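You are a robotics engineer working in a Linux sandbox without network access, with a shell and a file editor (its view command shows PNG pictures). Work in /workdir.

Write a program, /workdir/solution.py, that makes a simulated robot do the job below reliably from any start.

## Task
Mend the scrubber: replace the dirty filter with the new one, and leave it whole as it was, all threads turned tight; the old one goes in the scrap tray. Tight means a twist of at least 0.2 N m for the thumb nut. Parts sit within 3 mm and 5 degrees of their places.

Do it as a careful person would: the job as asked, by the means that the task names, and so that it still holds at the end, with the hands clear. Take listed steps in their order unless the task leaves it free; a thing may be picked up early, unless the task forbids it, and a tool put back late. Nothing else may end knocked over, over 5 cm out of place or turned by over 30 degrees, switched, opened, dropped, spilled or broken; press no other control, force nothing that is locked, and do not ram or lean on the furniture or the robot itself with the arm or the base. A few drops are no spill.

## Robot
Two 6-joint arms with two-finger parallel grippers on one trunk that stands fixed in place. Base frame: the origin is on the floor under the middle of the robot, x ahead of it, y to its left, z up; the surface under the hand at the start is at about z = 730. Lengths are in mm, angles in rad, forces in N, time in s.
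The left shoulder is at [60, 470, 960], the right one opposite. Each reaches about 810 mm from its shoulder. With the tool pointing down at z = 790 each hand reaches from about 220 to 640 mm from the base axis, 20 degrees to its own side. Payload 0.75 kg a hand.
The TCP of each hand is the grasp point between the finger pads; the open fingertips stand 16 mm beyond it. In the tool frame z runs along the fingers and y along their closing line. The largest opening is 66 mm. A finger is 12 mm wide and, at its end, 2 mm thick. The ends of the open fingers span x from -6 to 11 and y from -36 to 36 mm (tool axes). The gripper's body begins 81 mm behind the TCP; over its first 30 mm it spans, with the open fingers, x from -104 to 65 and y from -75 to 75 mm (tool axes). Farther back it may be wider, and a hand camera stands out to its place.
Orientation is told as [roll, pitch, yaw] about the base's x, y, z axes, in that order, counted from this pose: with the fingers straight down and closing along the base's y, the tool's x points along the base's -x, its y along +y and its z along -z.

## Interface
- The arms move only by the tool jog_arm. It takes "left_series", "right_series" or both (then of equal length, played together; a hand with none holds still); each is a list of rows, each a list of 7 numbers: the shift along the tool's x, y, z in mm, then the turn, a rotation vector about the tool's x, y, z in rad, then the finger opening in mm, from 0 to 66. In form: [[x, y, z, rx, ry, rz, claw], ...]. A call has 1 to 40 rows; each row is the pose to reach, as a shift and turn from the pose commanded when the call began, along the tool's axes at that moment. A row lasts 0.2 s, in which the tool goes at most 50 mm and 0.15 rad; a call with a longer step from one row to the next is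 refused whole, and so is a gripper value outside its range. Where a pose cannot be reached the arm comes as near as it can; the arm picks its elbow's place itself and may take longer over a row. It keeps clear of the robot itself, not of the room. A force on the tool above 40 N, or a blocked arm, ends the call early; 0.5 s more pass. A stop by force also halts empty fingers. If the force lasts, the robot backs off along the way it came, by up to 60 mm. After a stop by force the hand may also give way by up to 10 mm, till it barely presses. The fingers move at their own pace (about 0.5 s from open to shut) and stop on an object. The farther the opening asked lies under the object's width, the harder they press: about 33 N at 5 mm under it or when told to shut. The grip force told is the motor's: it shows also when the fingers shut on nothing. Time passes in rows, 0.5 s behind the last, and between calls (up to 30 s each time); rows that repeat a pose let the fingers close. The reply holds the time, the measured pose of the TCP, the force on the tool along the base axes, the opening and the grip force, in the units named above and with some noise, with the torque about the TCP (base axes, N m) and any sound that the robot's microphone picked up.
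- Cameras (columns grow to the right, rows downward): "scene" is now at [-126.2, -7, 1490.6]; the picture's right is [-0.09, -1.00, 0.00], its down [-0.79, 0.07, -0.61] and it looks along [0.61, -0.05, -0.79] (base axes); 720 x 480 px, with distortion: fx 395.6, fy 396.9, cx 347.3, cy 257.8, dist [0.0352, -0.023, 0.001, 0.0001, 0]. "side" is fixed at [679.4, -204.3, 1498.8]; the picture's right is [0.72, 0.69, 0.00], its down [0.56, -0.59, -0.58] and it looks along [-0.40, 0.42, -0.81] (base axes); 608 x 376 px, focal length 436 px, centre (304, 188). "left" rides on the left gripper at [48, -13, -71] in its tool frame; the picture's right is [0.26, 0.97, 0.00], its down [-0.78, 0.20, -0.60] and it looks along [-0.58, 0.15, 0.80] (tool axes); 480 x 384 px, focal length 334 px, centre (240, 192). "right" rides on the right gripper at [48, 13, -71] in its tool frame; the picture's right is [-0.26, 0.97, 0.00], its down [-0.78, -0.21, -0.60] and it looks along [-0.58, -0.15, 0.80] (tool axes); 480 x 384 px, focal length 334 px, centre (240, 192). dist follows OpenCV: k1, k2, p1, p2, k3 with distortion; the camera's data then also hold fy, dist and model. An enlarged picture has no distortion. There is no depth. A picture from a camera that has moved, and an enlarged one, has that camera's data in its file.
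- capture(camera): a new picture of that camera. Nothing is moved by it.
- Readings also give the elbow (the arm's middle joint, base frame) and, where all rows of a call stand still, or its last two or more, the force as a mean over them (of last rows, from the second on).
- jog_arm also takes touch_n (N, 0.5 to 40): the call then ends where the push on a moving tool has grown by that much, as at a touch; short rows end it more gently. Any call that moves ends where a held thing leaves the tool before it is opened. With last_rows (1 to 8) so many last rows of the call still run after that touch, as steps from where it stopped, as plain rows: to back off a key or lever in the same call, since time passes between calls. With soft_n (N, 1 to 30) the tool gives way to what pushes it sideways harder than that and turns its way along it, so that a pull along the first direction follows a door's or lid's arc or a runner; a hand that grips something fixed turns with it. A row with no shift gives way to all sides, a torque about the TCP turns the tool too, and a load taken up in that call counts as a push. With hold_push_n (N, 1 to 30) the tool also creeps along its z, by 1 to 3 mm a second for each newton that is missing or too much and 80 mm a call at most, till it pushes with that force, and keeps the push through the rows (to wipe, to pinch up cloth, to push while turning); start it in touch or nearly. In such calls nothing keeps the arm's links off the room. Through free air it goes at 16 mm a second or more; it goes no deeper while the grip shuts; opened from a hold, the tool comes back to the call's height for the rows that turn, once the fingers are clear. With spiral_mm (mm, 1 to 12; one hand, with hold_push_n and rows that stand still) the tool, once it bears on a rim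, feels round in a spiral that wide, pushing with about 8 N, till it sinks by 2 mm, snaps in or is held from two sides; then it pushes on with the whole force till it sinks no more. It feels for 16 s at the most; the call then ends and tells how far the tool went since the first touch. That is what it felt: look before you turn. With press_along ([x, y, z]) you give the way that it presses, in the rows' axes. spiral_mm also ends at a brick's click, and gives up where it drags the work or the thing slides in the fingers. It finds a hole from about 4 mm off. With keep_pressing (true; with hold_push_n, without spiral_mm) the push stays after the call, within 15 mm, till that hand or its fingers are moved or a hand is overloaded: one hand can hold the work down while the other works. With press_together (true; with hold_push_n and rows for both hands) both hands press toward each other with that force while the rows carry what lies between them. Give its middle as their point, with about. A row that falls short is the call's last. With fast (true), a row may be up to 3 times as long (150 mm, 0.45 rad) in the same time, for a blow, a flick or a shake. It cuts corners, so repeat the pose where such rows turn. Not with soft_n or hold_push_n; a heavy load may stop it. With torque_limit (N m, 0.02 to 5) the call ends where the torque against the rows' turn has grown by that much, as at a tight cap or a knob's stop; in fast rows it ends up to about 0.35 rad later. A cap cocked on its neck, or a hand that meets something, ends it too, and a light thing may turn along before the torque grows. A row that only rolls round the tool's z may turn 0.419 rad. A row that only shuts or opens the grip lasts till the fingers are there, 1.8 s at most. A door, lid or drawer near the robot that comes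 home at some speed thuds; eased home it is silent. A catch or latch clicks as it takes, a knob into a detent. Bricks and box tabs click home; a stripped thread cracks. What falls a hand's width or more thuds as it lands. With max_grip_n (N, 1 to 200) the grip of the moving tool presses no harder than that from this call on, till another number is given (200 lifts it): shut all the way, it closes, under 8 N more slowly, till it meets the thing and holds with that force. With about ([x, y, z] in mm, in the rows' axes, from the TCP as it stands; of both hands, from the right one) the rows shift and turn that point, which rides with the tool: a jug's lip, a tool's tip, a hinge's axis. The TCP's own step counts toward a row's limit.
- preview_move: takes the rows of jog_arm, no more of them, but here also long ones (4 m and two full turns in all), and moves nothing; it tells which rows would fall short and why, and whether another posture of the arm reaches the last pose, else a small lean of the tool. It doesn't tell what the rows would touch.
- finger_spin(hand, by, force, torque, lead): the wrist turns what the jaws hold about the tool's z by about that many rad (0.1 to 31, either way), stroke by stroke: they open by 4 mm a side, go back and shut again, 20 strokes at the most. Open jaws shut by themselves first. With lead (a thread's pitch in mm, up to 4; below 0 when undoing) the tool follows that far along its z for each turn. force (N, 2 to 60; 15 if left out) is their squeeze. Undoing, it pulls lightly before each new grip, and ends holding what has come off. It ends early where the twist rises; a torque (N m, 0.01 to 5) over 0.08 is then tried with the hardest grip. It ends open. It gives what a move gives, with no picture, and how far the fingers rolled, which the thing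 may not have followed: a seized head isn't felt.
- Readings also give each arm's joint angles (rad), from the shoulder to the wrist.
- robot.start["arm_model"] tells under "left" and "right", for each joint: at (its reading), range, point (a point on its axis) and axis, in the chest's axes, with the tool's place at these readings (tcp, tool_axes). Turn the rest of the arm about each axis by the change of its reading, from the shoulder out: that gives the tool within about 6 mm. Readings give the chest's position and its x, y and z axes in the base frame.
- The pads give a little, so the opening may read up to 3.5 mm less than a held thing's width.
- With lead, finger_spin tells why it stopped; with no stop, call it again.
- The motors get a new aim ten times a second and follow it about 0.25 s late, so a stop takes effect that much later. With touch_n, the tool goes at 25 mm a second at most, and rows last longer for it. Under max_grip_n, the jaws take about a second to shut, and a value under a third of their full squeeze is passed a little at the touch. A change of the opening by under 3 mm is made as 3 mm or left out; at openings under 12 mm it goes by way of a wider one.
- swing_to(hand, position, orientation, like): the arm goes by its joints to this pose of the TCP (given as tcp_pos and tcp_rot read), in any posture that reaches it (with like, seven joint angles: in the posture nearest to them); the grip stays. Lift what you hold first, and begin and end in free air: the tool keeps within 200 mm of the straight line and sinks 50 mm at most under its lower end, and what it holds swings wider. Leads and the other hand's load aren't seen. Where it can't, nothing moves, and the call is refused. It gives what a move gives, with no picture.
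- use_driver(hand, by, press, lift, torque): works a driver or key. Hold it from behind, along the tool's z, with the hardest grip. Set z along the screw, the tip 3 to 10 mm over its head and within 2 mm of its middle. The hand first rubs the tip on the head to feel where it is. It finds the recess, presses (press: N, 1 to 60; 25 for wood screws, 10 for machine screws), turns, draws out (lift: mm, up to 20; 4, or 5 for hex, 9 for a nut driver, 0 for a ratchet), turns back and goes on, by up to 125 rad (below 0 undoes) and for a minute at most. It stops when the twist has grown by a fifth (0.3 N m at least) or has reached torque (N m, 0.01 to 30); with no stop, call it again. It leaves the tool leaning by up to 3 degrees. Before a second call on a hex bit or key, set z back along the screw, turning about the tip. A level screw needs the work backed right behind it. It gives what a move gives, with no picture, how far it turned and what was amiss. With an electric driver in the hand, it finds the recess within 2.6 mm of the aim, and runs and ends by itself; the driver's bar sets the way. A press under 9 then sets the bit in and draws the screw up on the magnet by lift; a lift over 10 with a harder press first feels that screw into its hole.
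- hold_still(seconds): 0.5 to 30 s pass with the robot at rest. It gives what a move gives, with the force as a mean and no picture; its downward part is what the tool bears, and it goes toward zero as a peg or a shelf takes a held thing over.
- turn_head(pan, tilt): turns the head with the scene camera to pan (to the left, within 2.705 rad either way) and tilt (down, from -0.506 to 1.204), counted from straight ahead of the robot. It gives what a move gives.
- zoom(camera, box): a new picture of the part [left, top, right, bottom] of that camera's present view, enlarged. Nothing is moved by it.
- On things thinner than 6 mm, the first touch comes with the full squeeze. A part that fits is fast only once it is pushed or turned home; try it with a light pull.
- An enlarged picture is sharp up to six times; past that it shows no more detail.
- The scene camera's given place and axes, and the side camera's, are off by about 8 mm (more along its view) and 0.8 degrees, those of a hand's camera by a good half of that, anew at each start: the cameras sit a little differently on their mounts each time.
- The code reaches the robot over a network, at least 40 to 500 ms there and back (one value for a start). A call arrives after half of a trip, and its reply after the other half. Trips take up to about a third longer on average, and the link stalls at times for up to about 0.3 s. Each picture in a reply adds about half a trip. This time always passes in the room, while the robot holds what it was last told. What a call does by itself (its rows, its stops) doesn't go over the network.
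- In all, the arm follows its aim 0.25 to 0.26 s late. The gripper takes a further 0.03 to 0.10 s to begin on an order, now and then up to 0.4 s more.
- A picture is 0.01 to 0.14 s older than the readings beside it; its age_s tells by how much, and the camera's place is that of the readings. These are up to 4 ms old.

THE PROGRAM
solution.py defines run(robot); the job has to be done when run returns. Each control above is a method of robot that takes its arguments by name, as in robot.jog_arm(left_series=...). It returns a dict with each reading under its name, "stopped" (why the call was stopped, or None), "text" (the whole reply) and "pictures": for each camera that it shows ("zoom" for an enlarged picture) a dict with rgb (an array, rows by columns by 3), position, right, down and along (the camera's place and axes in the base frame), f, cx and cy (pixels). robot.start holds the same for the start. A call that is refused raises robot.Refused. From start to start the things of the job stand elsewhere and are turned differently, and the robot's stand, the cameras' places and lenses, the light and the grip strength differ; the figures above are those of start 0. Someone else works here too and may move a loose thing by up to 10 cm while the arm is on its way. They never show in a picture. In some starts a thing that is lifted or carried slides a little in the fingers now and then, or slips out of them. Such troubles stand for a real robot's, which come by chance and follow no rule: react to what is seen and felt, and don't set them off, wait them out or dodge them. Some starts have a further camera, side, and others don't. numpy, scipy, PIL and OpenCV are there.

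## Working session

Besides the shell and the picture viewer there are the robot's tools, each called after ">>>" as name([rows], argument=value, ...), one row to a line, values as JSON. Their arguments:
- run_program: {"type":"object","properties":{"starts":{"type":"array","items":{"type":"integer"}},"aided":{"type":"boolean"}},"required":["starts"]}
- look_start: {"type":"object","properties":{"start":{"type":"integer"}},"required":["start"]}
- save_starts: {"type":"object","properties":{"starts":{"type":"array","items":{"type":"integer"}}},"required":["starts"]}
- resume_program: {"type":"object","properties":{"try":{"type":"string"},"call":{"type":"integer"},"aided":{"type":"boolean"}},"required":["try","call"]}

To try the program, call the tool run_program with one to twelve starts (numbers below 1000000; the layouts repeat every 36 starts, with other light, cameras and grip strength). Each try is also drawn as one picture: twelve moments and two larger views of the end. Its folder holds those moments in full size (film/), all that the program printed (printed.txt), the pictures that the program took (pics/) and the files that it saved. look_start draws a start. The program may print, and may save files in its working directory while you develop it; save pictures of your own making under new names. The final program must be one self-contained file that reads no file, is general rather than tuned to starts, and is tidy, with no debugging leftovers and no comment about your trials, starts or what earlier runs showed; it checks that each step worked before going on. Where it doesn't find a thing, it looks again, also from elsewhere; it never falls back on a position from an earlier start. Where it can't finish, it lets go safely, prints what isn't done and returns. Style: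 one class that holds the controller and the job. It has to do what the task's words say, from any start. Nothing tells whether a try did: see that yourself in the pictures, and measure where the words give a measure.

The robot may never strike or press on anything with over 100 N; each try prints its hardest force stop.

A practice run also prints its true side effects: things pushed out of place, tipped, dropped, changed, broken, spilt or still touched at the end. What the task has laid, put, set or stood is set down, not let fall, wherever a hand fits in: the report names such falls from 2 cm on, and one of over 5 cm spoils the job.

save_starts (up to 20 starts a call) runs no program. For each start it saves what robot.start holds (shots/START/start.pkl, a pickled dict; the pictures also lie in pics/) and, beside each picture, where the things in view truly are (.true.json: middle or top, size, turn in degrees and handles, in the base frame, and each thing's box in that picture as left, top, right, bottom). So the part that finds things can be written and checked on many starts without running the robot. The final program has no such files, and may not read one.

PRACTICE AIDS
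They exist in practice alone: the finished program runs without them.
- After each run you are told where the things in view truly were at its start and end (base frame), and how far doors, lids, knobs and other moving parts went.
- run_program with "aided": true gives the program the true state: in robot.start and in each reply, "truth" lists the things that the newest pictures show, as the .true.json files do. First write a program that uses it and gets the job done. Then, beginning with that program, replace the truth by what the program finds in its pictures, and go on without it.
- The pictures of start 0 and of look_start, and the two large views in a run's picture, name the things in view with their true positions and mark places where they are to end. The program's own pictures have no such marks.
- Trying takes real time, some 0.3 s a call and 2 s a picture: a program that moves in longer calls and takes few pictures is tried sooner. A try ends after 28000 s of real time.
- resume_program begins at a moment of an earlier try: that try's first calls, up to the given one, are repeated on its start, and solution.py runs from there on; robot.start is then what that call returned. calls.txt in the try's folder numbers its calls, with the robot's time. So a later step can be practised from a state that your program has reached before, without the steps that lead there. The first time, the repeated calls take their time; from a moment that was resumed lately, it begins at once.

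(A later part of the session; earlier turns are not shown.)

```bash
cd /workdir/runs; awk '/===== 3 /,/===== 10 /' 013_start36/trace.txt | grep -v "settle" | cut -c1-175 | head -210
```

```text
118 t272 ===== 3 take off the fan
120 t278 sight left True #47 0.74 [-0.6 -0.1 -0.1 -0.   0.7 -0. ] s2 [377.1  88.4 739.4] -90.4 [ 21   2  -4 -62  18 -62]
122 t280 sight left True #48 0.72 [-0.6 -0.2  0.2 -0.1  0.6  0.1] s2 [377.2  88.2 739.4] -90.4 [ 21   2  -4 -61  17 -63]
124 t284 roll J7 -0.632 gap 53.0 33.1 F [-2.4, 3.4, 2.7] M 0.01 [376.3  85.3 828.3]
125 t284 hold fan True #49 0.76 [ 0.1 -0.8 -0.4 -0.2  0.5  0. ] [ 0.1  0.   0.5 -0.3  0.6  0. ]
126 t286    TRUE fan 379,86,829,-90,0
126 t286 move  [376.7  85.4 842.1] [ 0.4  0.2  0.3 -0.3 -0.3 -0.3] [1.4, -3.0, -3.6]
127 t288    TRUE fan 379,87,840,-90,0
127 t288 move  [376.   86.7 852.9] [ 1.1 -1.2  3.2 -0.3 -0.3  0. ] [1.2, -2.5, -3.7]
128 t290    TRUE fan 379,88,854,-90,0
128 t290 move  [376.2  87.2 867.6] [ 0.9 -1.7 -0.7  0.   0.   0.1] [0.5, -2.0, -3.6]
129 t290 hold fan True #50 0.77 [-0.   0.  -0.1  0.2  0.   0. ] [ 0.1  0.   0.4 -0.2  0.6  0.1]
130 t290 spots scrap tray 0.38 [411.6 246.2 740.1] y1 t0.0
130 t290 spots new filter 0.50 [371.9 -43.7 741.8] y40 t0.0; 0.04 [267.6 332.7 739.5] y0 t0.0; 0.03 [401.1 315.2 739.9] y0 t0.0; 0.03 [438.6 316.4 739.4] y1 t0.0
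130 t290 place fan [266.1 269.  739.4] y-0 t0.0
131 t296    TRUE fan 272,262,783,-1,2
132 t296 hold fan True #56 0.73 [-0.   0.   0.1 -0.  -0.  -0. ] [ 0.1  0.1  0.5 -0.2  0.6  0. ]
133 t298    TRUE fan 267,266,782,-1,0
134 t302 STOP stopped in row 17 (left hand): the force on the tool changed by as much as was asked; the commanded pose now l
134 t302    TRUE fan 267,266,747,-1,0
134 t302 move press [268.1 269.  760.6] [ 0.7 -0.1 -7.9 -0.2 -0.3  0.6] [-1.2, -0.9, 3.9]
137 t305 look left fan True #57 0.82 [-0.4 -0.1  0.6 -0.1  0.5  0.2] [264.9 269.2 740. ] y-1 t0.0
137 t305 ===== 4 take off the cartridge
139 t311 sight left True #58 0.80 [-0.5 -0.  -0.1  0.2 -0.2  0.4] s3 [377.   88.7 739.3] -90.1 [ 21   2  -4 -61  17 -63]
141 t313 sight left True #59 0.82 [-0.6 -0.6  0.1 -0.4  0.1  0.2] s4 [377.2  88.6 739.8] -90.1 [ 21   3  -7 -62  19 -64]
143 t317 roll J7 -0.627 gap 53.0 33.0 F [-0.7, 0.3, 7.0] M -0.08 [377.1  85.8 810. ]
144 t317 hold cartridge True #60 0.87 [ 0.4  0.  -0.5 -0.  -0.   0. ] [ 0.5  0.1 -0.4  0.   0.  -0.1]
145 t319    TRUE cart 379,86,808,-90,0
145 t319 move  [376.9  86.2 822.1] [ 0.2 -0.1  1.9  0.2 -0.  -0.3] [3.0, -3.9, -4.1]
146 t321    TRUE base 379,87,788,-90,2; cart 378,89,820,-90,0; old 379,88,778,-90,2
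146 t321 move  [376.3  88.4 833.9] [ 0.8 -2.2  2.1 -0.5 -0.1  0.2] [0.8, -1.4, -4.4]
147 t323    TRUE base 379,85,785,-90,0; cart 378,86,834,-90,0; old 379,86,776,-90,0
147 t323 move  [375.9  85.9 848.2] [ 1.1  0.3 -0.3 -0.3 -0.1  0.2] [1.5, -0.1, -4.1]
148 t325    TRUE cart 378,87,847,-90,0
148 t325 move  [376.1  86.8 862. ] [ 1.  -0.6  0.3 -0.   0.   0. ] [-0.9, 0.1, -3.1]
149 t327    TRUE cart 380,87,861,-90,0
149 t327 move  [377.7  86.7 875.1] [-0.6 -0.5  0.9  0.1 -0.1 -0.2] [-0.2, 0.0, -4.2]
150 t327 hold cartridge True #61 0.93 [ 0.  -0.  -0.  -0.1 -0.   0. ] [ 0.6  0.1 -0.4 -0.   0.  -0.1]
151 t327 spots scrap tray 0.35 [411.4 246.1 740.4] y1 t0.0
151 t327 spots new filter 0.52 [371.6 -43.7 742.2] y40 t0.0; 0.04 [397.7 333.2 740.4] y0 t0.0; 0.04 [275.8 315.2 740.3] y-0 t0.0; 0.03 [436.  301.3 739.7] y0 t0.0
151 t327 place cartridge [264.9 186.3 739.8] y-0 t0.0
152 t333    TRUE cart 267,178,788,0,1
153 t333 hold cartridge True #67 0.92 [-0.  0.  0.  0.  0. -0.] [ 0.5  0.1 -0.4 -0.   0.  -0.1]
154 t335    TRUE cart 266,184,782,0,1
155 t339 STOP stopped in row 15 (left hand): the force on the tool changed by as much as was asked; the commanded pose now l
155 t339    TRUE cart 267,183,750,0,0
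155 t339 move press [268.2 185.8 764.1] [-0.9  0.4 -7.6 -0.2  0.2  0.6] [0.6, 1.7, 3.0]
158 t342 look left cartridge True #68 0.92 [-0.3  0.2  0.3 -0.1  0.2  0. ] [265.5 186.3 739.6] y-1 t0.0
158 t342 ===== 5 lay the dirty filter in the scrap tray
160 t347 sight left True #69 0.77 [-0.1  0.2 -0.1  1.  -0.2 -0.1] s13 [376.5  89.1 739.5] -90.1 [ 21   2  -5 -60  18 -64]
162 t350 sight left True #70 0.63 [-0.4 -0.3 -0.2 -0.6  0.1  0. ] s6 [376.8  89.  739.8] -90.1 [ 21   2  -6 -61  18 -64]
165 t355 roll J7 -0.634 gap 52.8 32.6 F [-0.3, -0.7, 3.3] M -0.08 [376.5  86.2 789. ]
166 t355 hold dirty filter True #71 0.80 [ 0.3 -0.2 -0.3 -0.1 -0.1 -0.1] [ 0.5  0.1  0.8 -0.1  0.   0.1]
167 t358    TRUE old 379,86,790,-90,0
167 t358 move  [376.9  85.5 802.7] [-0.2  1.   0.3 -0.  -0.2  0.2] [3.5, -4.3, -2.9]
168 t360    TRUE old 379,86,802,-90,0
168 t360 move  [376.5  86.  815.1] [ 0.2  0.4  1.6  0.  -0.   0.2] [3.3, -3.1, -3.7]
169 t361    TRUE old 378,87,816,-90,0
169 t361 move  [375.6  86.9 829. ] [ 1.1 -0.4  0.1 -0.1 -0.1  0.2] [1.8, -2.1, -4.1]
170 t363    TRUE base 379,87,787,-90,2; old 378,88,829,-90,0
170 t363 move  [375.5  87.9 842. ] [ 1.1 -1.4  1.  -0.3 -0.1 -0.1] [-0.5, -1.1, -4.3]
171 t365    TRUE base 379,85,785,-90,0; old 379,88,843,-90,0
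171 t365 move  [376.2  86.9 856.1] [ 0.5 -0.5 -0.1 -0.1 -0.  -0.3] [-1.4, 0.0, -3.8]
172 t367    TRUE old 380,86,859,-90,0
172 t367 move  [377.3  85.8 871.7] [-0.7  0.7 -1.6  0.2  0.   0.1] [-0.8, 0.2, -3.0]
173 t367 hold dirty filter True #72 0.93 [ 0.   0.  -0.   0.1 -0.   0. ] [ 0.5  0.1  0.8 -0.  -0.   0.1]
174 t367 spots scrap tray 0.37 [411.3 246.1 740.5] y1 t0.0
175 t375    TRUE old 414,243,788,1,1
176 t375 hold dirty filter True #74 0.88 [-0.   0.   0.1  0.   0.1  0. ] [ 0.4  0.1  0.9 -0.   0.1  0.1]
177 t380 STOP stopped in row 18 (left hand): the force on the tool changed by as much as was asked; the commanded pose now l
177 t380    TRUE old 412,241,752,1,0
177 t380 move press [412.5 243.6 765.2] [ 1.2  2.4 -7.2  0.  -0.1  0.3] [-1.6, 0.2, 3.5]
180 t383 look left dirty filter True #75 0.92 [-0.1  0.1  0.6 -0.2 -0.   0.1] [409.9 243.8 744.4] y0 t0.0
182 t387 sight left True #76 0.78 [ 1.2  0.4  0.3  0.1 -0.  -0.1] s2 [376.2  88.8 740.6] -90.2 [ 22  -2  -2 -61  19 -63]
183 t387 spots scrap tray 0.04 [397.5 258.8 740.9] y17 t0.0
183 t387 ===== 6 fit the new filter
183 t387 plan new filter right 0 [ 3.   0.  22.3] [371.6 -43.7 742.2] y40 t0.0
186 t396 look right new filter True #78 0.76 [ 1.7 17.4 -1.5  0.3  0.3 -0.2] [361.6 -29.4 740.7] y40 t0.0
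188 t399 look right new filter True #79 0.74 [-1.   0.4 -0.5  0.2  0.5  0. ] [360.6 -29.7 740.2] y40 t0.0
189 t402 move  [363.6 -26.3 762.3] [-0.7 -1.5  0.3  0.   0.1 -0.1] [0.6, 1.1, 1.4]
193 t407 roll J7 0.274 gap 52.8 32.6 F [4.7, 7.1, -0.2] M 0.03 [363.1 -28.  762.9]
194 t409    TRUE new 361,-37,764,-140,0
194 t409 move  [363.5 -27.8 778.7] [-0.4 -0.2 -0.8 -0.2  0.2  0.1] [3.8, 5.6, -3.9]
195 t409 hold new filter True #80 0.78 [ 0.3 -0.3  0.6  0.6  0.2  0. ] [ 0.3  0.1  0.3  0.9  0.3 -0. ]
196 t409 spots scrap tray 0.05 [396.1 253.9 741.2] y76 t0.0
196 t409 place new filter [241.1  44.2 740.6] y90 t0.0
197 t414    TRUE new 243,38,780,-90,1
198 t414 hold new filter True #82 0.79 [ 0.1 -0.1 -0.1 -0.2 -0.1 -0. ] [ 0.3  0.   0.2  0.7  0.2 -0.1]
199 t419 STOP stopped in row 16 (right hand): the force on the tool changed by as much as was asked (hand on the robot's bod
199 t419    TRUE new 242,39,748,-90,0
199 t419 move press [239.   46.9 763.4] [ 1.8 -0.1 -8.7 -0.1 -0.3 -0.1] [-0.9, -3.2, 0.4]
202 t422 look right new filter True #83 0.74 [-1.   0.2  0.  -0.   0.5 -0.1] [238.9  43.3 741.3] y90 t0.0
202 t422 plan new filter left 0 [ 3.   0.  22.3] [238.9  43.3 741.3] y-90 t0.0
205 t432 look left new filter True #84 0.87 [-0.5  0.7 -1.   0.   0.1 -0.2] [239.7  43.8 740.3] y-90 t0.0
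207 t435 look left new filter True #85 0.86 [ 0.3  0.2 -0.1  0.1  0.2 -0.1] [239.9  43.5 740.2] y-90 t0.0
208 t438 move  [240.3  38.8 764.5] [-0.5  1.7 -2.1  0.5 -0.1  0. ] [0.3, -1.2, 1.3]
210 t441 roll J7 -0.340 gap 52.8 33.2 F [0.2, 1.0, 6.4] M -0.03 [238.7  41.6 761.9]
211 t442    TRUE new 241,39,762,-90,0
211 t442 move  [238.6  41.2 776.1] [ 0.1  0.4  0.8  0.1  0.1 -0.1] [3.1, -4.2, -4.3]
212 t442 hold new filter True #86 0.89 [ 0.3 -1.  -0.1  0.3  0.2  0.2] [ 1.6  0.2  0.4  0.4 -0.4  0.3]
213 t446    TRUE new 377,87,860,-90,1
214 t446 hold new filter True #87 0.91 [ 0.  -0.  -0.1 -0.1 -0.  -0. ] [ 1.6  0.2  0.4  0.3 -0.4  0.3]
215 t448    TRUE new 381,85,848,-90,0
216 t449    TRUE new 379,87,844,-90,1
219 t453    TRUE new 379,87,842,-90,1
220 t455    TRUE new 380,85,843,-90,0
222 t460    TRUE new 380,86,832,-90,0
222 t460 move press [377.1  87.2 846.5] [-1.1  0.1 -0.9  0.2 -0.2 -0. ] [1.4, -1.3, 0.9]
223 t462 STOP stopped in row 7 (left hand): the force on the tool changed by as much as was asked; the commanded pose now li
223 t462    TRUE new 380,86,826,-90,0
223 t462 move press [376.5  87.3 840.6] [  0.5  -0.2 -14.1   0.   -0.3  -0.2] [-4.0, 3.4, -1.2]
224 t465    TRUE new 379,86,805,-90,1
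224 t465 move press [375.9  87.4 819.3] [ 1.2 -0.3  1.3 -0.6 -0.3  0.3] [0.9, -1.6, 1.3]
225 t467    TRUE new 379,86,784,-90,0
225 t467 move press [375.9  87.6 798. ] [ 1.1 -0.4  1.2 -0.5 -0.2  0.2] [0.5, -1.9, 2.2]
226 t470 STOP stopped in row 7 (left hand): the force on the tool changed by as much as was asked; the commanded pose now li
226 t470    TRUE new 379,86,776,-90,0
226 t470 move press [376.3  87.  790.3] [ 0.8  0.1 -5.8 -0.4 -0.1  0.1] [0.7, 0.0, 2.4]
227 t470 hold new filter True #88 0.81 [-0.   0.   0.   0.1 -0.1  0. ] [ 1.6  0.2  0.4  0.4 -0.5  0.3]
230 t473 sight left True #89 0.64 [-0.   0.4  0.3  0.   0.  -0.1] s1 [376.5  88.7 740.5] -90.2 [ 22   0  -3 -61  19 -62]
230 t473 ===== 7 fit the cartridge
230 t473 plan cartridge left 0 [ 3.   0.  24.3] [265.5 186.3 739.6] y-1 t0.0
232 t479 look left cartridge True #90 0.84 [-1.1  0.9  0.3  0.1  0.1  0.1] [264.4 187.2 740. ] y-1 t0.0
235 t484 look left cartridge True #91 0.92 [ 0.1  0.   0.1  0.   0.1 -0. ] [264.5 187.2 740. ] y-1 t0.0
236 t486 move  [268.  186.3 765.5] [-0.5  0.8 -1.1  0.   0.3  0.2] [1.3, -0.4, 2.8]
237 t488 roll J7 0.993 gap 53.0 33.0 F [-0.1, 0.2, 6.9] M 0.01 [267.9 186.4 765.1]
238 t490    TRUE cart 266,183,766,0,0
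238 t490 move  [267.3 186.9 780.9] [ 0.6 -0.4 -0.8 -0.  -0.1 -0.1] [0.6, -0.4, -5.6]
239 t490 hold cartridge True #92 0.92 [ 0.3 -0.5 -0.3  0.   0.  -0.1] [-0.3  0.2 -1.1 -0.   0.3  0.2]
240 t495    TRUE cart 378,87,859,-90,1
241 t495 hold cartridge True #93 0.94 [ 0.  -0.  -0.1 -0.1 -0.  -0. ] [-0.3  0.1 -1.2 -0.1  0.3  0.2]
242 t497    TRUE cart 382,85,849,-90,1
243 t498    TRUE cart 378,88,847,-90,1
244 t499    TRUE cart 380,87,847,-90,0
245 t502    TRUE cart 381,84,836,-90,1
245 t502 move press [378.   83.7 851.1] [-1.3  1.9 -2.2  0.5  0.1  0.2] [0.7, 0.7, 2.0]
246 t504 STOP stopped in row 7 (left hand): the force on the tool changed by as much as was asked; the commanded pose now li
246 t504    TRUE cart 381,84,829,-90,0
246 t504 move press [378.2  82.9 844.1] [ -0.2   0.5 -13.    0.4   0.1   0.2] [0.6, -1.4, 2.6]
247 t507    TRUE cart 380,86,806,-90,1
247 t507 move press [376.8  85.  821.6] [ 1.2 -1.5  2.5 -0.6 -0.3  0.4] [1.8, -1.8, 1.3]
248 t510 STOP stopped in row 8 (left hand): the force on the tool changed by as much as was asked; the commanded pose now li
248 t510    TRUE cart 380,85,796,-90,0
248 t510 move press [377.1  83.9 811.7] [ 0.9 -0.4 -5.7 -0.5 -0.3 -0.2] [-1.1, 2.1, 1.4]
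249 t510 hold cartridge True #94 0.87 [-0. -0.  0.  0. -0.  0.] [-0.3  0.1 -1.2 -0.1  0.3  0.2]
252 t514 sight left True #95 0.76 [ 0.9  0.1  0.2 -0.7  0.1  0.1] s10 [377.2  87.8 740.8] -90.2 [ 22   0  -4 -62  20 -62]
252 t514 ===== 8 fit the fan
252 t514 plan fan left 0 [ 3.   0.  21.8] [264.9 269.2 740. ] y-1 t0.0
254 t519 look left fan True #96 0.80 [-0.7  0.3  0.5  0.1 -0.  -0.2] [264.2 269.5 740.5] y-1 t0.0
256 t522 look left fan True #97 0.81 [ 0.4 -0.  -0.1  0.1  0.6  0.1] [264.6 269.4 740.4] y-1 t0.0
257 t524 move  [268.4 269.1 762.3] [-0.7  0.2 -0.1  0.1 -0.   0.2] [-2.6, 2.4, 2.3]
258 t526 roll J7 0.812 gap 53.0 32.9 F [-2.2, 1.5, 1.9] M 0.03 [268.7 268.8 762.5]
259 t528    TRUE fan 269,264,765,0,1
259 t528 move  [271.2 267.7 780. ] [-2.5  1.2 -2.6  0.3  0.8 -0.2] [0.9, -1.7, -4.6]
260 t528 hold fan True #98 0.71 [ 0.3 -0.5 -0.2  0.1  0.4  0.3] [-0.8  0.1 -0.5  0.2  0.4  0.1]
261 t533    TRUE fan 377,87,854,-90,1
262 t533 hold fan True #99 0.77 [ 0.1 -0.  -0.1 -0.1  0.1  0. ] [-0.7  0.1 -0.6  0.1  0.5  0.1]
263 t535    TRUE fan 382,84,845,-90,1
264 t536    TRUE fan 380,87,843,-90,1
266 t539    TRUE fan 382,85,843,-90,1
267 t540    TRUE fan 380,86,842,-90,0
269 t542    TRUE fan 381,84,843,-90,1
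271 t547 STOP stopped in row 8 (left hand): the force on the tool changed by as much as was asked; the commanded pose now li
271 t547    TRUE fan 381,86,840,-90,1
271 t547 move press [378.   84.4 856.1] [-0.2 -0.9 -9.8  0.1 -0.1 -0.2] [-4.2, 4.0, -1.5]
272 t548    TRUE fan 379,86,843,-90,0
272 t548 move  [376.7  84.2 859.1] [ 1.1 -0.7  1.1 -0.6 -0.2 -0.1] [-1.5, 1.5, -2.9]
273 t548 hold fan True #100 0.78 [-0. -0.  0.  0.  0.  0.] [-0.7  0.1 -0.6  0.1  0.5  0.1]
274 t550    TRUE fan 380,84,845,-90,0
275 t552 STOP stopped in row 6 (left hand): the force on the tool changed by as much as was asked; the commanded pose now li
275 t552    TRUE fan 381,82,840,-90,1
275 t552 move press [377.9  80.2 855.4] [-0.1  2.1 -9.2  0.1  0.   0.1] [-0.3, 0.2, 2.1]
276 t554    TRUE fan 380,85,840,-90,1
276 t554 move  [377.   83.6 855.7] [ 0.8 -1.4  4.5 -0.7 -0.6  0.1] [3.8, -4.9, -1.7]
277 t554 hold fan True #101 0.77 [ 0.  0. -0. -0.  0. -0.] [-0.7  0.1 -0.6  0.1  0.5  0.1]
278 t555    TRUE fan 381,87,846,-90,1
279 t556    TRUE fan 380,85,846,-90,1
281 t562    TRUE fan 381,85,832,-90,1
281 t562 move press [377.8  84.  847.6] [-0.   0.9 -1.4  0.4 -0.2 -0.2] [-0.5, -1.0, 2.4]
282 t564    TRUE fan 380,85,815,-90,1
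282 t564 move press [377.5  83.6 831.1] [ 0.2  0.2 -3.5  0.1  0.1 -0. ] [-0.6, 0.8, 6.7]
283 t564 hold fan True #102 0.76 [-0.   0.   0.   0.1  0.  -0. ] [-0.7  0.1 -0.6  0.1  0.5  0.1]
286 t568 sight left True #103 0.75 [-0.5  0.4  0.3 -0.2  0.7  0.1] s5 [377.7  87.4 741.1] -90.3 [ 22  -1  -5 -62  20 -63]
286 t568 ===== 9 tighten the left nut
286 t568 plan left nut left 0 [ 0.4  0.  21.8] [245.1 119.6 736.9] y-44 t0.0
288 t572 look left left nut True #104 0.71 [ 0.  -0.1 -0.7 -0.4  0.1 -0. ] [245.  119.5 736.2] y-44 t0.0
290 t575 look left left nut True #105 0.48 [-0.6  0.3  1.4  0.  -0.4  0. ] [244.8 120.1 737.6] y-44 t0.0
291 t578 move  [246.9 118.9 758.8] [-1.8  0.9  0.6 -0.1  0.   0.2] [-1.3, 3.0, 2.0]
294 t582 roll J7 0.365 gap 24.6 32.6 F [-3.2, 4.1, 2.3] M 0.0 [245.1 119.8 757.8]
295 t583    TRUE nut 246,119,760,156,1
295 t583 move  [245.  121.  772.7] [ 0.2 -1.2  0.  -0.3 -0.1  0.2] [0.4, -1.1, -3.6]
296 t583 hold left nut True #106 0.47 [ 0.   0.2  0.7  0.2 -0.8 -0. ] [ 0.2  0.1  2.3 -0.1 -1.7  0.5]
297 t590    TRUE nut 380,120,864,-53,1
298 t591    TRUE nut 383,118,847,-53,1
299 t593    TRUE nut 381,120,846,-53,1
300 t593 hold left nut True #107 0.57 [ 0.1 -0.2  0.6  0.3  0.4 -0. ] [ 0.3 -0.2  2.9  0.1 -1.3  0.5]
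300 t593 sight left True #108 0.75 [ 0.3  0.1 -0.   0.3  0.2 -0.1] s1 [377.5  87.2 741.1] -90.3 [ 22  -1  -4 -62  20 -62]
301 t595    TRUE nut 380,120,844,-53,1
303 t597    TRUE nut 380,118,843,-53,1
305 t600 STOP stopped in row 5 (left hand): the force on the tool changed by as much as was asked; the commanded pose now li
305 t600    TRUE nut 380,121,835,-53,0
305 t600 move press [376.8 124.5 848.2] [ 0.7 -1.2 -3.1 -0.4 -0.3  0.2] [-2.0, 1.6, -1.2]
306 t600 hold left nut True #109 0.58 [ 0.4  0.4 -0.3 -0.1  1.5  0. ] [0.7 0.2 2.6 0.  0.2 0.5]
306 t600 sight left True #110 0.72 [ 0.4  0.3  0.2  0.3 -0.   0.1] s1 [377.4  87.1 741.1] -90.3 [ 22  -1  -4 -61  20 -62]
307 t603    TRUE nut 381,120,843,-53,0
307 t603 move  [377.6 123.4 855.4] [ 0.2 -0.5  2.9 -0.5 -0.4  0.1] [-0.6, -0.1, -3.8]
308 t603 hold left nut True #111 0.54 [-0.2 -0.1  0.2 -0.1  0.6  0. ] [ 0.5  0.1  2.9 -0.   0.7  0.5]
308 t603 sight left True #112 0.74 [-0.2 -0.   0.2  0.2 -0.1 -0.2] s1 [377.1  87.4 741. ] -90.4 [ 22  -1  -3 -61  20 -62]
309 t605 STOP stopped in row 2 (left hand): the force on the tool changed by as much as was asked; the commanded pose now li
309 t605 move press [378.6 122.1 855.2] [ -1.    1.3 -10.2  -0.    0.    0.1] [-0.3, 0.7, -1.3]
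```

```bash
cd /workdir/dev && wc -l *.py && cat mk.sh && cat cat.py && cat ctl.py
```

```text
    12 an1.py
    25 an2.py
    20 an3.py
     6 an4.py
    17 an5.py
    32 base.py
    10 c2.py
    19 c3.py
    49 cat.py
    19 col.py
   270 ctl.py
    25 dbg.py
    84 devmain.py
    20 e1.py
    18 e2.py
    30 e3.py
    33 e4.py
    31 e5.py
    29 e6.py
    16 e7.py
   218 eye.py
    68 fing.py
   449 job.py
    28 kin.py
  1247 lib.py
     1 m.py
   261 see.py
     8 t1.py
    20 t2.py
    16 t3.py
    11 t4.py
    34 t5.py
    11 t6.py
    51 vis.py
  3188 total
#!/bin/bash
cd /workdir/dev; cat see.py cat.py ctl.py eye.py job.py > lib.py; cat lib.py devmain.py $1 > ../solution.py; python -c "import ast;ast.parse(open('../solution.py').read())"


TABLE = 730
STUD, STUD_TOP = 36, 92
PITCH, THREAD = 1.0, 6.0
BRACKETS = (0, 68, 50, 1)
WOOD = (4.6, 0.25, 0.26)
NEAR, FAR, ASKEW = (3, 3, 3, 0.02, 0.02, 0.04), (10, 10, 5, 0.03, 0.03, 0.1), (12, 12, 10, 0.25, 0.2, 0.15)
DABS = np.r_[0, 1.3 * np.exp(2j * np.pi * np.array([0, 3, 1, 4, 2, 5]) / 6), 2.6 * np.exp(2j * np.pi * np.arange(0, 30, 3) / 10)]
STROKE, TIGHT = 2.75, 0.31


def disc(r, x=0):
    return x, r, r, r


def catalogue():
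    """The things of the job, each with its origin in the middle of its underside.

    An outline (x, a, b, r) is a rounded rectangle. A shape has solids (an outline between two heights) and marks (an
    outline at one height). A tone is a brightness and two tints, as logarithms and counted from the board's wood.
    A wish is the place, counted from the scrubber, where a thing is best set aside.
    """
    def thing(name, face, window, height, tone, solids, marks, share=0.5, depth=0, wish=None):
        return SimpleNamespace(name=name, face=face, window=window, height=height, tone=tone, share=share, depth=depth,
                               shape=dict(solids=solids, marks=marks), width=2 * face[2], round=face[1] == face[2],
                               wish=wish, pose=None, lost=False, stud=None, rise=0.0)

    def slab(name, window, height, depth, tone, wish):
        marks = [(*mark, height) for mark in (window, disc(3.5, -STUD), disc(3.5, STUD))]
        return thing(name, block, window, height, tone, [(*block, 0, height)], marks, 0.5, depth, wish)

    def nut(name, wish):
        return thing(name, disc(12.7), disc(2), 13, (-0.25, 0.03, 0.76), [(*disc(12.7), 4, 13)], [(*disc(3.3), 13)], 0.3, 7.5, wish)

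    block, pane, rim, orange = (0, 46, 27, 4), (0, 27, 23, 0.5), (0, 67, 51, 8), (0.04, 0.25, 0.76)
    slots = [(x, 2, 21, 0.5, 28) for x in range(-24, 25, 8)]
    return (thing('scrubber', block, disc(23), 84, orange, [(0, 56, 38, 4, 0, 4), (*block, 4, 28)], slots, 0.45),
            thing('scrap tray', rim, disc(1), 24, (-0.28, 1.0, -0.17), [(*rim, 0, 24)], [], 0.4),
            slab('dirty filter', pane, 18, 12, (0, -0.04, 0.08), (45, -135)),
            slab('new filter', pane, 18, 12, (0.8, -0.24, -0.24), (45, -135)),
            slab('cartridge', pane, 22, 14, (0, -0.24, -0.23), (-98, -112)),
            slab('fan', disc(23), 16, 10.5, orange, (-180, -112)),
            nut('left nut', (-30, -135)), nut('right nut', (-30, -90)))


def skin(thing):
    """Points round the bottom and the top of a thing."""
    return np.vstack([ring(*thing.face, z, 8.0)[:, :3] for z in (0, thing.height)])


JOINTS = [0, 1, 3, 4, 5, 6]
PLAY = np.array([2.5, 20, 5, 2.5, 4, 3]) * 1e-3
DEAD = np.array([0.6, 1.5, 2.0, 1.5, 1.5, 2.5]) * 1e-3
BEND = 0.28
TIP = 16.3


def finger_corners(gap, side, back):
    """The four corners of a finger's cross section, so far behind its tip (tool frame)."""
    inner, outer = gap / 2 + 0.092 * back, gap / 2 + 2.2 + 0.42 * back
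    return np.array([(x, side * y, TIP - back) for x in (-1.64 - 0.343 * back, 8.08 + 0.206 * back) for y in (inner, outer)])


def hand_points(gap):
    """Points on the fingers and on the underside of the gripper's body (tool frame)."""
    body = grid(84, 75, 12).reshape(-1, 3) + (-20, 0, -81)
    body[body[:, 0] < -50, 2] -= 14
    return np.vstack([body] + [finger_corners(gap, side, back) for side in (-1, 1) for back in range(0, 81, 8)])


def finger_edges(gap):
    """The fingers' outline as their camera sees it, with the background on the left of each tangent."""
    rows = []
    for side in (-1, 1):
        tip = finger_corners(gap, side, 0)
        for a, b, n in ((finger_corners(gap, side, 32)[0], tip[0], 20), (tip[0], tip[2], 10), (tip[3], finger_corners(gap, side, 16)[3], 16)):
            rows += [[*(a + (b - a) * t), *(side * (b - a) / np.linalg.norm(b - a))] for t in np.linspace(0.12, 0.9, n)]
    return np.array(rows)


def camera_mount(picture, told, gap):
    """How a hand's camera truly sits on its mount, found from the outline of the black fingers."""
    edges = finger_edges(gap)
    grey = np.sqrt(picture['rgb'].astype(np.float32).max(2))
    dark = dict(picture, rgb=np.repeat(np.clip(grey, 0, 10.5)[..., None] * 24, 3, 2))
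    rng, best, spread = np.random.default_rng(0), np.zeros((1, 3)), np.array([4.5, 3.5, 5.0])
    for blur in (10, 7, 5, 3.5, 2.5, 1.5):
        soft = cv2.GaussianBlur(dark['rgb'][..., 0], (0, 0), blur / 1.5)
        offsets = best[rng.integers(len(best), size=2500)] + rng.normal(size=(2500, 3)) * (spread if blur == 10 else blur / 5)
        points = (edges[:, :3] - told[:3, 3] - offsets[:, None]) @ told[:3, :3]
        uv = pixels(picture, points)
        along = pixels(picture, points + 0.1 * edges[:, 3:] @ told[:3, :3]) - uv
        normal = along[..., ::-1] * (1, -1) / np.linalg.norm(along, axis=2, keepdims=True) * blur
        a, b = (cv2.remap(soft, (uv + k * normal).astype(np.float32), None, cv2.INTER_LINEAR, borderMode=cv2.BORDER_REPLICATE) for k in (-1, 1))
        best = offsets[np.argsort(-(b - a).mean(1))[:40]]
    guess = inv(frame(told[:3, :3], told[:3, 3] + best[0]))
    return inv(refine(dark, guess, edges, guess, np.repeat([5, 0.006], 3), (4, 3, 2, 2)).pose)


class Job:
    """Controls the robot and mends the scrubber.

    A step that goes wrong raises InterruptedError and is taken up again; RuntimeError gives the job up.
    """

    def __init__(self, robot):
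        self.robot, self.reply = robot, robot.start
        self.things = catalogue()
        self.scrubber, self.tray, self.old, self.new, self.cartridge, self.fan, *self.nuts = self.things
        self.layers = [self.old, self.cartridge, self.fan]
        self.nuts[0].stud, self.nuts[1].stud = -STUD, STUD
        # The state: for each arm the errors of six joints and of its camera's mount, then the scrubber's x, y, z and yaw.
        arm_doubts = [0.02, 0.04, 0.06, 0.06, 0.06, 0.08, 0.4, 0.4, 0.4, 0.005, 0.005, 0.005]
        self.state = np.r_[np.zeros(26), TABLE + 9, 0]
        self.doubt = np.diag(np.r_[arm_doubts, arm_doubts, 12, 12, 3, 0.03] ** 2)
        self.arms = self.left, self.right = self.arm_from_model('left', 1, 0), self.arm_from_model('right', -1, 12)
        self.scene, self.scene_shift, self.stud_shift = None, np.zeros(3), 0j

    # The arms

    def arm_from_model(self, hand, side, index):
        model, chest = self.reply['arm_model'][hand], np.array(self.reply['chest position'])
        axes, at = np.array(model['axis'])[JOINTS], np.array(model['at'])[JOINTS]
        points = np.array(model['point'])[JOINTS] + chest
        upper, fore = points[2] - points[1], points[4] - points[2]
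        told = np.array([[0.256 * side, -0.776, -0.577], [0.967, 0.2055 * side, 0.153 * side], [0, -0.597, 0.803]])
        told = frame(Rotation.from_matrix(told).as_matrix(), (48, -12.8 * side, -71))
        return SimpleNamespace(
            hand=hand, side=side, index=index, at=at, q=at.copy(), aim=at.copy(), gap=66.0, points=points,
            limits=np.array(model['range'])[JOINTS], axes=axes / np.linalg.norm(axes, axis=1)[:, None],
            home=frame(Rotation.from_matrix(np.array(model['tool_axes']).T).as_matrix(), model['tcp'] + chest),
            straight=at[2] - np.arccos(upper @ fore / np.linalg.norm(upper) / np.linalg.norm(fore)),
            load=None, held=None, opening=66.0, told_mount=told,
            mount=camera_mount(self.reply['pictures'][hand], told, self.reply[hand + '_finger_gap']))

    def call(self, name, **arguments):
        reply = getattr(self.robot, name)(**arguments)
        if 'left_tcp_pos' in reply:
            self.reply = reply
            for arm in self.arms:
                turned = Rotation.from_euler('xyz', self.read(arm, 'tcp_rot')).as_matrix()
                arm.q = self.joints_for(arm, frame(turned, self.read(arm, 'tcp_pos')) @ hanging(0),
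                                        np.array(self.read(arm, 'joint angles'))[JOINTS], 0.001)
        return reply

    def read(self, arm, name):
        return self.reply[f'{arm.hand}_{name}']

    def joints_for(self, arm, read, angles, doubt):
        """Joint angles made finer by the tool's pose that was read with them."""
        pose, slope = self.forward(arm, angles)
        weight = np.repeat([1 / 0.2, 1 / 0.001], 3)
        slope = slope * weight[:, None]
        return angles + np.linalg.solve(slope.T @ slope + np.eye(6) / doubt ** 2, slope.T @ (misfit(read, pose) * weight))

    def forward(self, arm, q):
        """The tool's pose at these joint angles, and its slope with each of them."""
        chain, lines = np.eye(4), []
        for point, axis, rotation in zip(arm.points, arm.axes, turn(arm.axes * (q - arm.at)[:, None])):
            lines.append((apply(chain, point), chain[:3, :3] @ axis))
            chain = chain @ frame(rotation, point - rotation @ point)
        pose = chain @ arm.home
        points, axes = np.array(lines).transpose(1, 0, 2)
        return pose, np.c_[np.cross(axes, pose[:3, 3] - points), axes].T

    def bias(self, arm):
        return self.state[arm.index:arm.index + 6]

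    def tool(self, arm, q=None):
        """Where the tool truly is at these joint readings."""
        return self.forward(arm, (arm.q if q is None else q) + self.bias(arm))[0]

    def inverse(self, arm, goal, q):
        """Joint readings near q that bring the tool to the goal; where the arm is too short, the tool leans outward."""
        weight, bias = np.repeat([1.0, 20.0], 3), self.bias(arm)
        low, high = arm.limits[:, 0] + 0.08, arm.limits[:, 1] - 0.08
        low[2], low[5], high[5] = arm.straight + BEND + max(-bias[2], 0), -9, 9
        for _ in range(60):
            pose, slope = self.forward(arm, q + bias)
            error, slope = misfit(goal, pose) * weight, slope * weight[:, None]
            step = np.linalg.solve(slope.T @ slope + np.eye(6) * 0.1, slope.T @ error)
            blocked = ((q < low + 1e-6) & (step < 0)) | ((q > high - 1e-6) & (step > 0))
            if blocked.any():
                slope = slope * ~blocked
                step = np.linalg.solve(slope.T @ slope + np.eye(6) * 0.1, slope.T @ error)
            last, q = q, np.clip(q + step * min(1, 0.3 / (abs(step).max() + 1e-9)), low, high)
            if abs(q - last).max() < 2e-5:
                break
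        return q

    def posture(self, arm, goal):
        """Joint readings for a goal anywhere over the table."""
        way = goal[:2, 3] - arm.points[0, :2]
        first = arm.home[:2, 3] - arm.points[0, :2]
        swing = np.arctan2(way[1], way[0]) - np.arctan2(first[1], first[0])
        q = arm.at + np.r_[swing * arm.axes[0, 2], 0, 0, 0, 0, (yaw_of(goal) - yaw_of(arm.home) - swing) * arm.axes[5, 2]]
        q[5] = wrapped(q[5])
        q = self.inverse(arm, goal, q)
        q[5] = np.clip(wrapped(q[5]), *(arm.limits[5] * 0.98))
        return q

    def play_rows(self, arm, aims, **options):
        """Sends aims (poses from the present command), split where they are too far apart for a row."""
        poses = [np.eye(4)]
        for aim in aims:
            start, way = poses[-1], misfit(aim, poses[-1])
            longest = 0.14 if way[:5] @ way[:5] > 1e-12 else 0.41
            count = int(max(np.linalg.norm(way[:3]) / 45, np.linalg.norm(way[3:]) / longest)) + 1
            poses += [nudged(start, way * (i + 1) / count) for i in range(count)]
        for i in range(0, len(poses) - 1, 40):
            part = [inv(poses[i]) @ pose for pose in poses[i + 1:i + 41]]
            rows = np.round([[*p[:3, 3], *turn_of(p[:3, :3]), arm.gap] for p in part], 4).tolist()
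            stopped = self.call('jog_arm', **{arm.hand + '_series': rows}, **options)['stopped']
            if stopped:
                arm.aim = arm.q.copy()
            if arm.load and self.read(arm, 'finger_gap') < arm.load.width - 9:
                thing = self.release(arm)
                thing.lost = True
                raise InterruptedError(f'the {thing.name} slipped out of the hand')
            if stopped and not options.keys() & {'touch_n', 'torque_limit'}:
                raise InterruptedError(f'the {arm.hand} hand was stopped')
            if stopped:
                return False
        return True

    def drive(self, arm, path, pressing=False, **options):
        """Runs through joint readings; each joint is led by the play of its friction so that it keeps to them."""
        before, mark, lead, aims = arm.q, arm.q, arm.aim - arm.q, []
        origin = inv(self.forward(arm, arm.aim)[0])
        for q in path:
            moved = abs(q - mark) > DEAD
            lead, mark = np.where(moved, np.sign(q - mark) * PLAY, lead), np.where(moved, q, mark)
            aims.append(origin @ self.forward(arm, q + lead)[0])
        if not self.play_rows(arm, aims + aims[-1:], **options):
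            return False
        arm.aim = path[-1] + lead
        if not pressing:
            slid = np.sign(lead) * (arm.q - before) > 0.003
            arm.aim = arm.q + np.clip(np.where(slid, lead, arm.aim - arm.q), -PLAY, PLAY)
        return True

    def move(self, arm, *goals, pace=22.0, **options):
        """Takes the tool along straight lines through the goals, at so many mm a row."""
        path = [arm.q]
        for goal in goals:
            first, last = path[-1], self.posture(arm, goal)
            start, end = self.tool(arm, first)[:3, 3], self.tool(arm, last)[:3, 3]
            count = int(max(np.linalg.norm(end - start) / pace, abs(last - first).max() / 0.12)) + 1
            for t in np.arange(1, count + 1) / count:
                q = first + t * (last - first)
                path.append(self.inverse(arm, frame(self.tool(arm, q)[:3, :3], start + t * (end - start)), q))
            path.append(last)
        return self.drive(arm, path[1:-1], **options)

    def lower(self, arm, goal, touch=6, pace=1.5):
        """Goes down toward the goal until something is touched."""
        self.move(arm, goal, pace=pace, pressing=True, touch_n=touch)

    def travel(self, arm, goal):
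        """Goes to the goal over the top of all that stands on the way."""
        tool, (x, y, z) = self.tool(arm), self.state[24:27]
        if np.linalg.norm(goal[:2, 3] - tool[:2, 3]) < 40 and abs(self.posture(arm, goal)[5] - arm.q[5]) < 0.3:
            return self.move(arm, goal, pace=14)
        passes = np.linalg.norm(np.linspace(tool[:2, 3], goal[:2, 3]) - (x, y), axis=1).min() < 130
        safe = z + (138 if passes else 80)
        up, over = ([shift(z=safe - pose[2, 3]) @ pose] if pose[2, 3] < safe - 4 else [] for pose in (tool, goal))
        return self.move(arm, *up, *over, goal)

    def rest(self, arm):
        """Takes the hand aside, out of the way of the other hand and of the cameras."""
        goal = hanging(0, arm.points[0] + (240, -110 * arm.side, 0))
        goal[2, 3] = TABLE + 270
        if np.linalg.norm(goal[:3, 3] - self.tool(arm)[:3, 3]) > 50:
            self.travel(arm, goal)

    def shortfall(self, arm, goal):
        """By about how many mm the goal is out of the arm's reach."""
        off = misfit(goal, self.tool(arm, self.posture(arm, goal)))
        return max(np.linalg.norm(off[:3]) + 250 * np.linalg.norm(off[3:]) - 4, 0)

    def settle(self, arm, goal, across=0.8, height=1.5, yaw=0.008, lean=0.02, tries=10):
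        """Brings the tool to the goal, at the last with the lighter joints alone; tells whether it got there."""
        goal = self.tool(arm, self.posture(arm, goal))
        for _ in range(tries):
            pose, slope = self.forward(arm, arm.q + self.bias(arm))
            off = misfit(goal, pose)
            if np.linalg.norm(off[:3]) > 12 or np.hypot(*off[3:5]) > lean or abs(off[5]) > 0.1:
                self.move(arm, goal, pace=8)
            elif np.hypot(*off[:2]) > across or abs(off[2]) > height or abs(off[5]) > yaw:
                lift = abs(off[2]) > height
                weight = np.array([3, 3, 3 * lift, 60, 60, 200])
                slope = slope * weight[:, None] * [1, lift, 0, 1, 1, 1]
                step = np.linalg.solve(slope.T @ slope + np.eye(6) * 400, slope.T @ (off * weight))
                self.drive(arm, [arm.q + step * 0.4, arm.q + step * 0.8])
            else:
                return True
        return False

    def grip(self, arm, gap):
        arm.gap = gap
        self.play_rows(arm, [np.eye(4)], max_grip_n=200)
        return self.read(arm, 'finger_gap')

    def release(self, arm):
        """Notes that the hand's load is loose from now on, where the hand had it."""
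        thing, arm.load = arm.load, None
        thing.pose = self.tool(arm) @ arm.held
        return thing

    def roll(self, arm, to, gap, pace=0.4, **options):
        """Sets the fingers, then turns the last joint alone to this reading; tells whether it got there."""
        by, first = to - arm.q[5], [np.eye(4)] * (gap != arm.gap)
        count = int(abs(by) / pace) + 1
        arm.gap = gap
        done = self.play_rows(arm, first + [level(-by * (i + 1) / count) for i in range(count)], **options)
        arm.aim[5] = arm.q[5]
        return done
```

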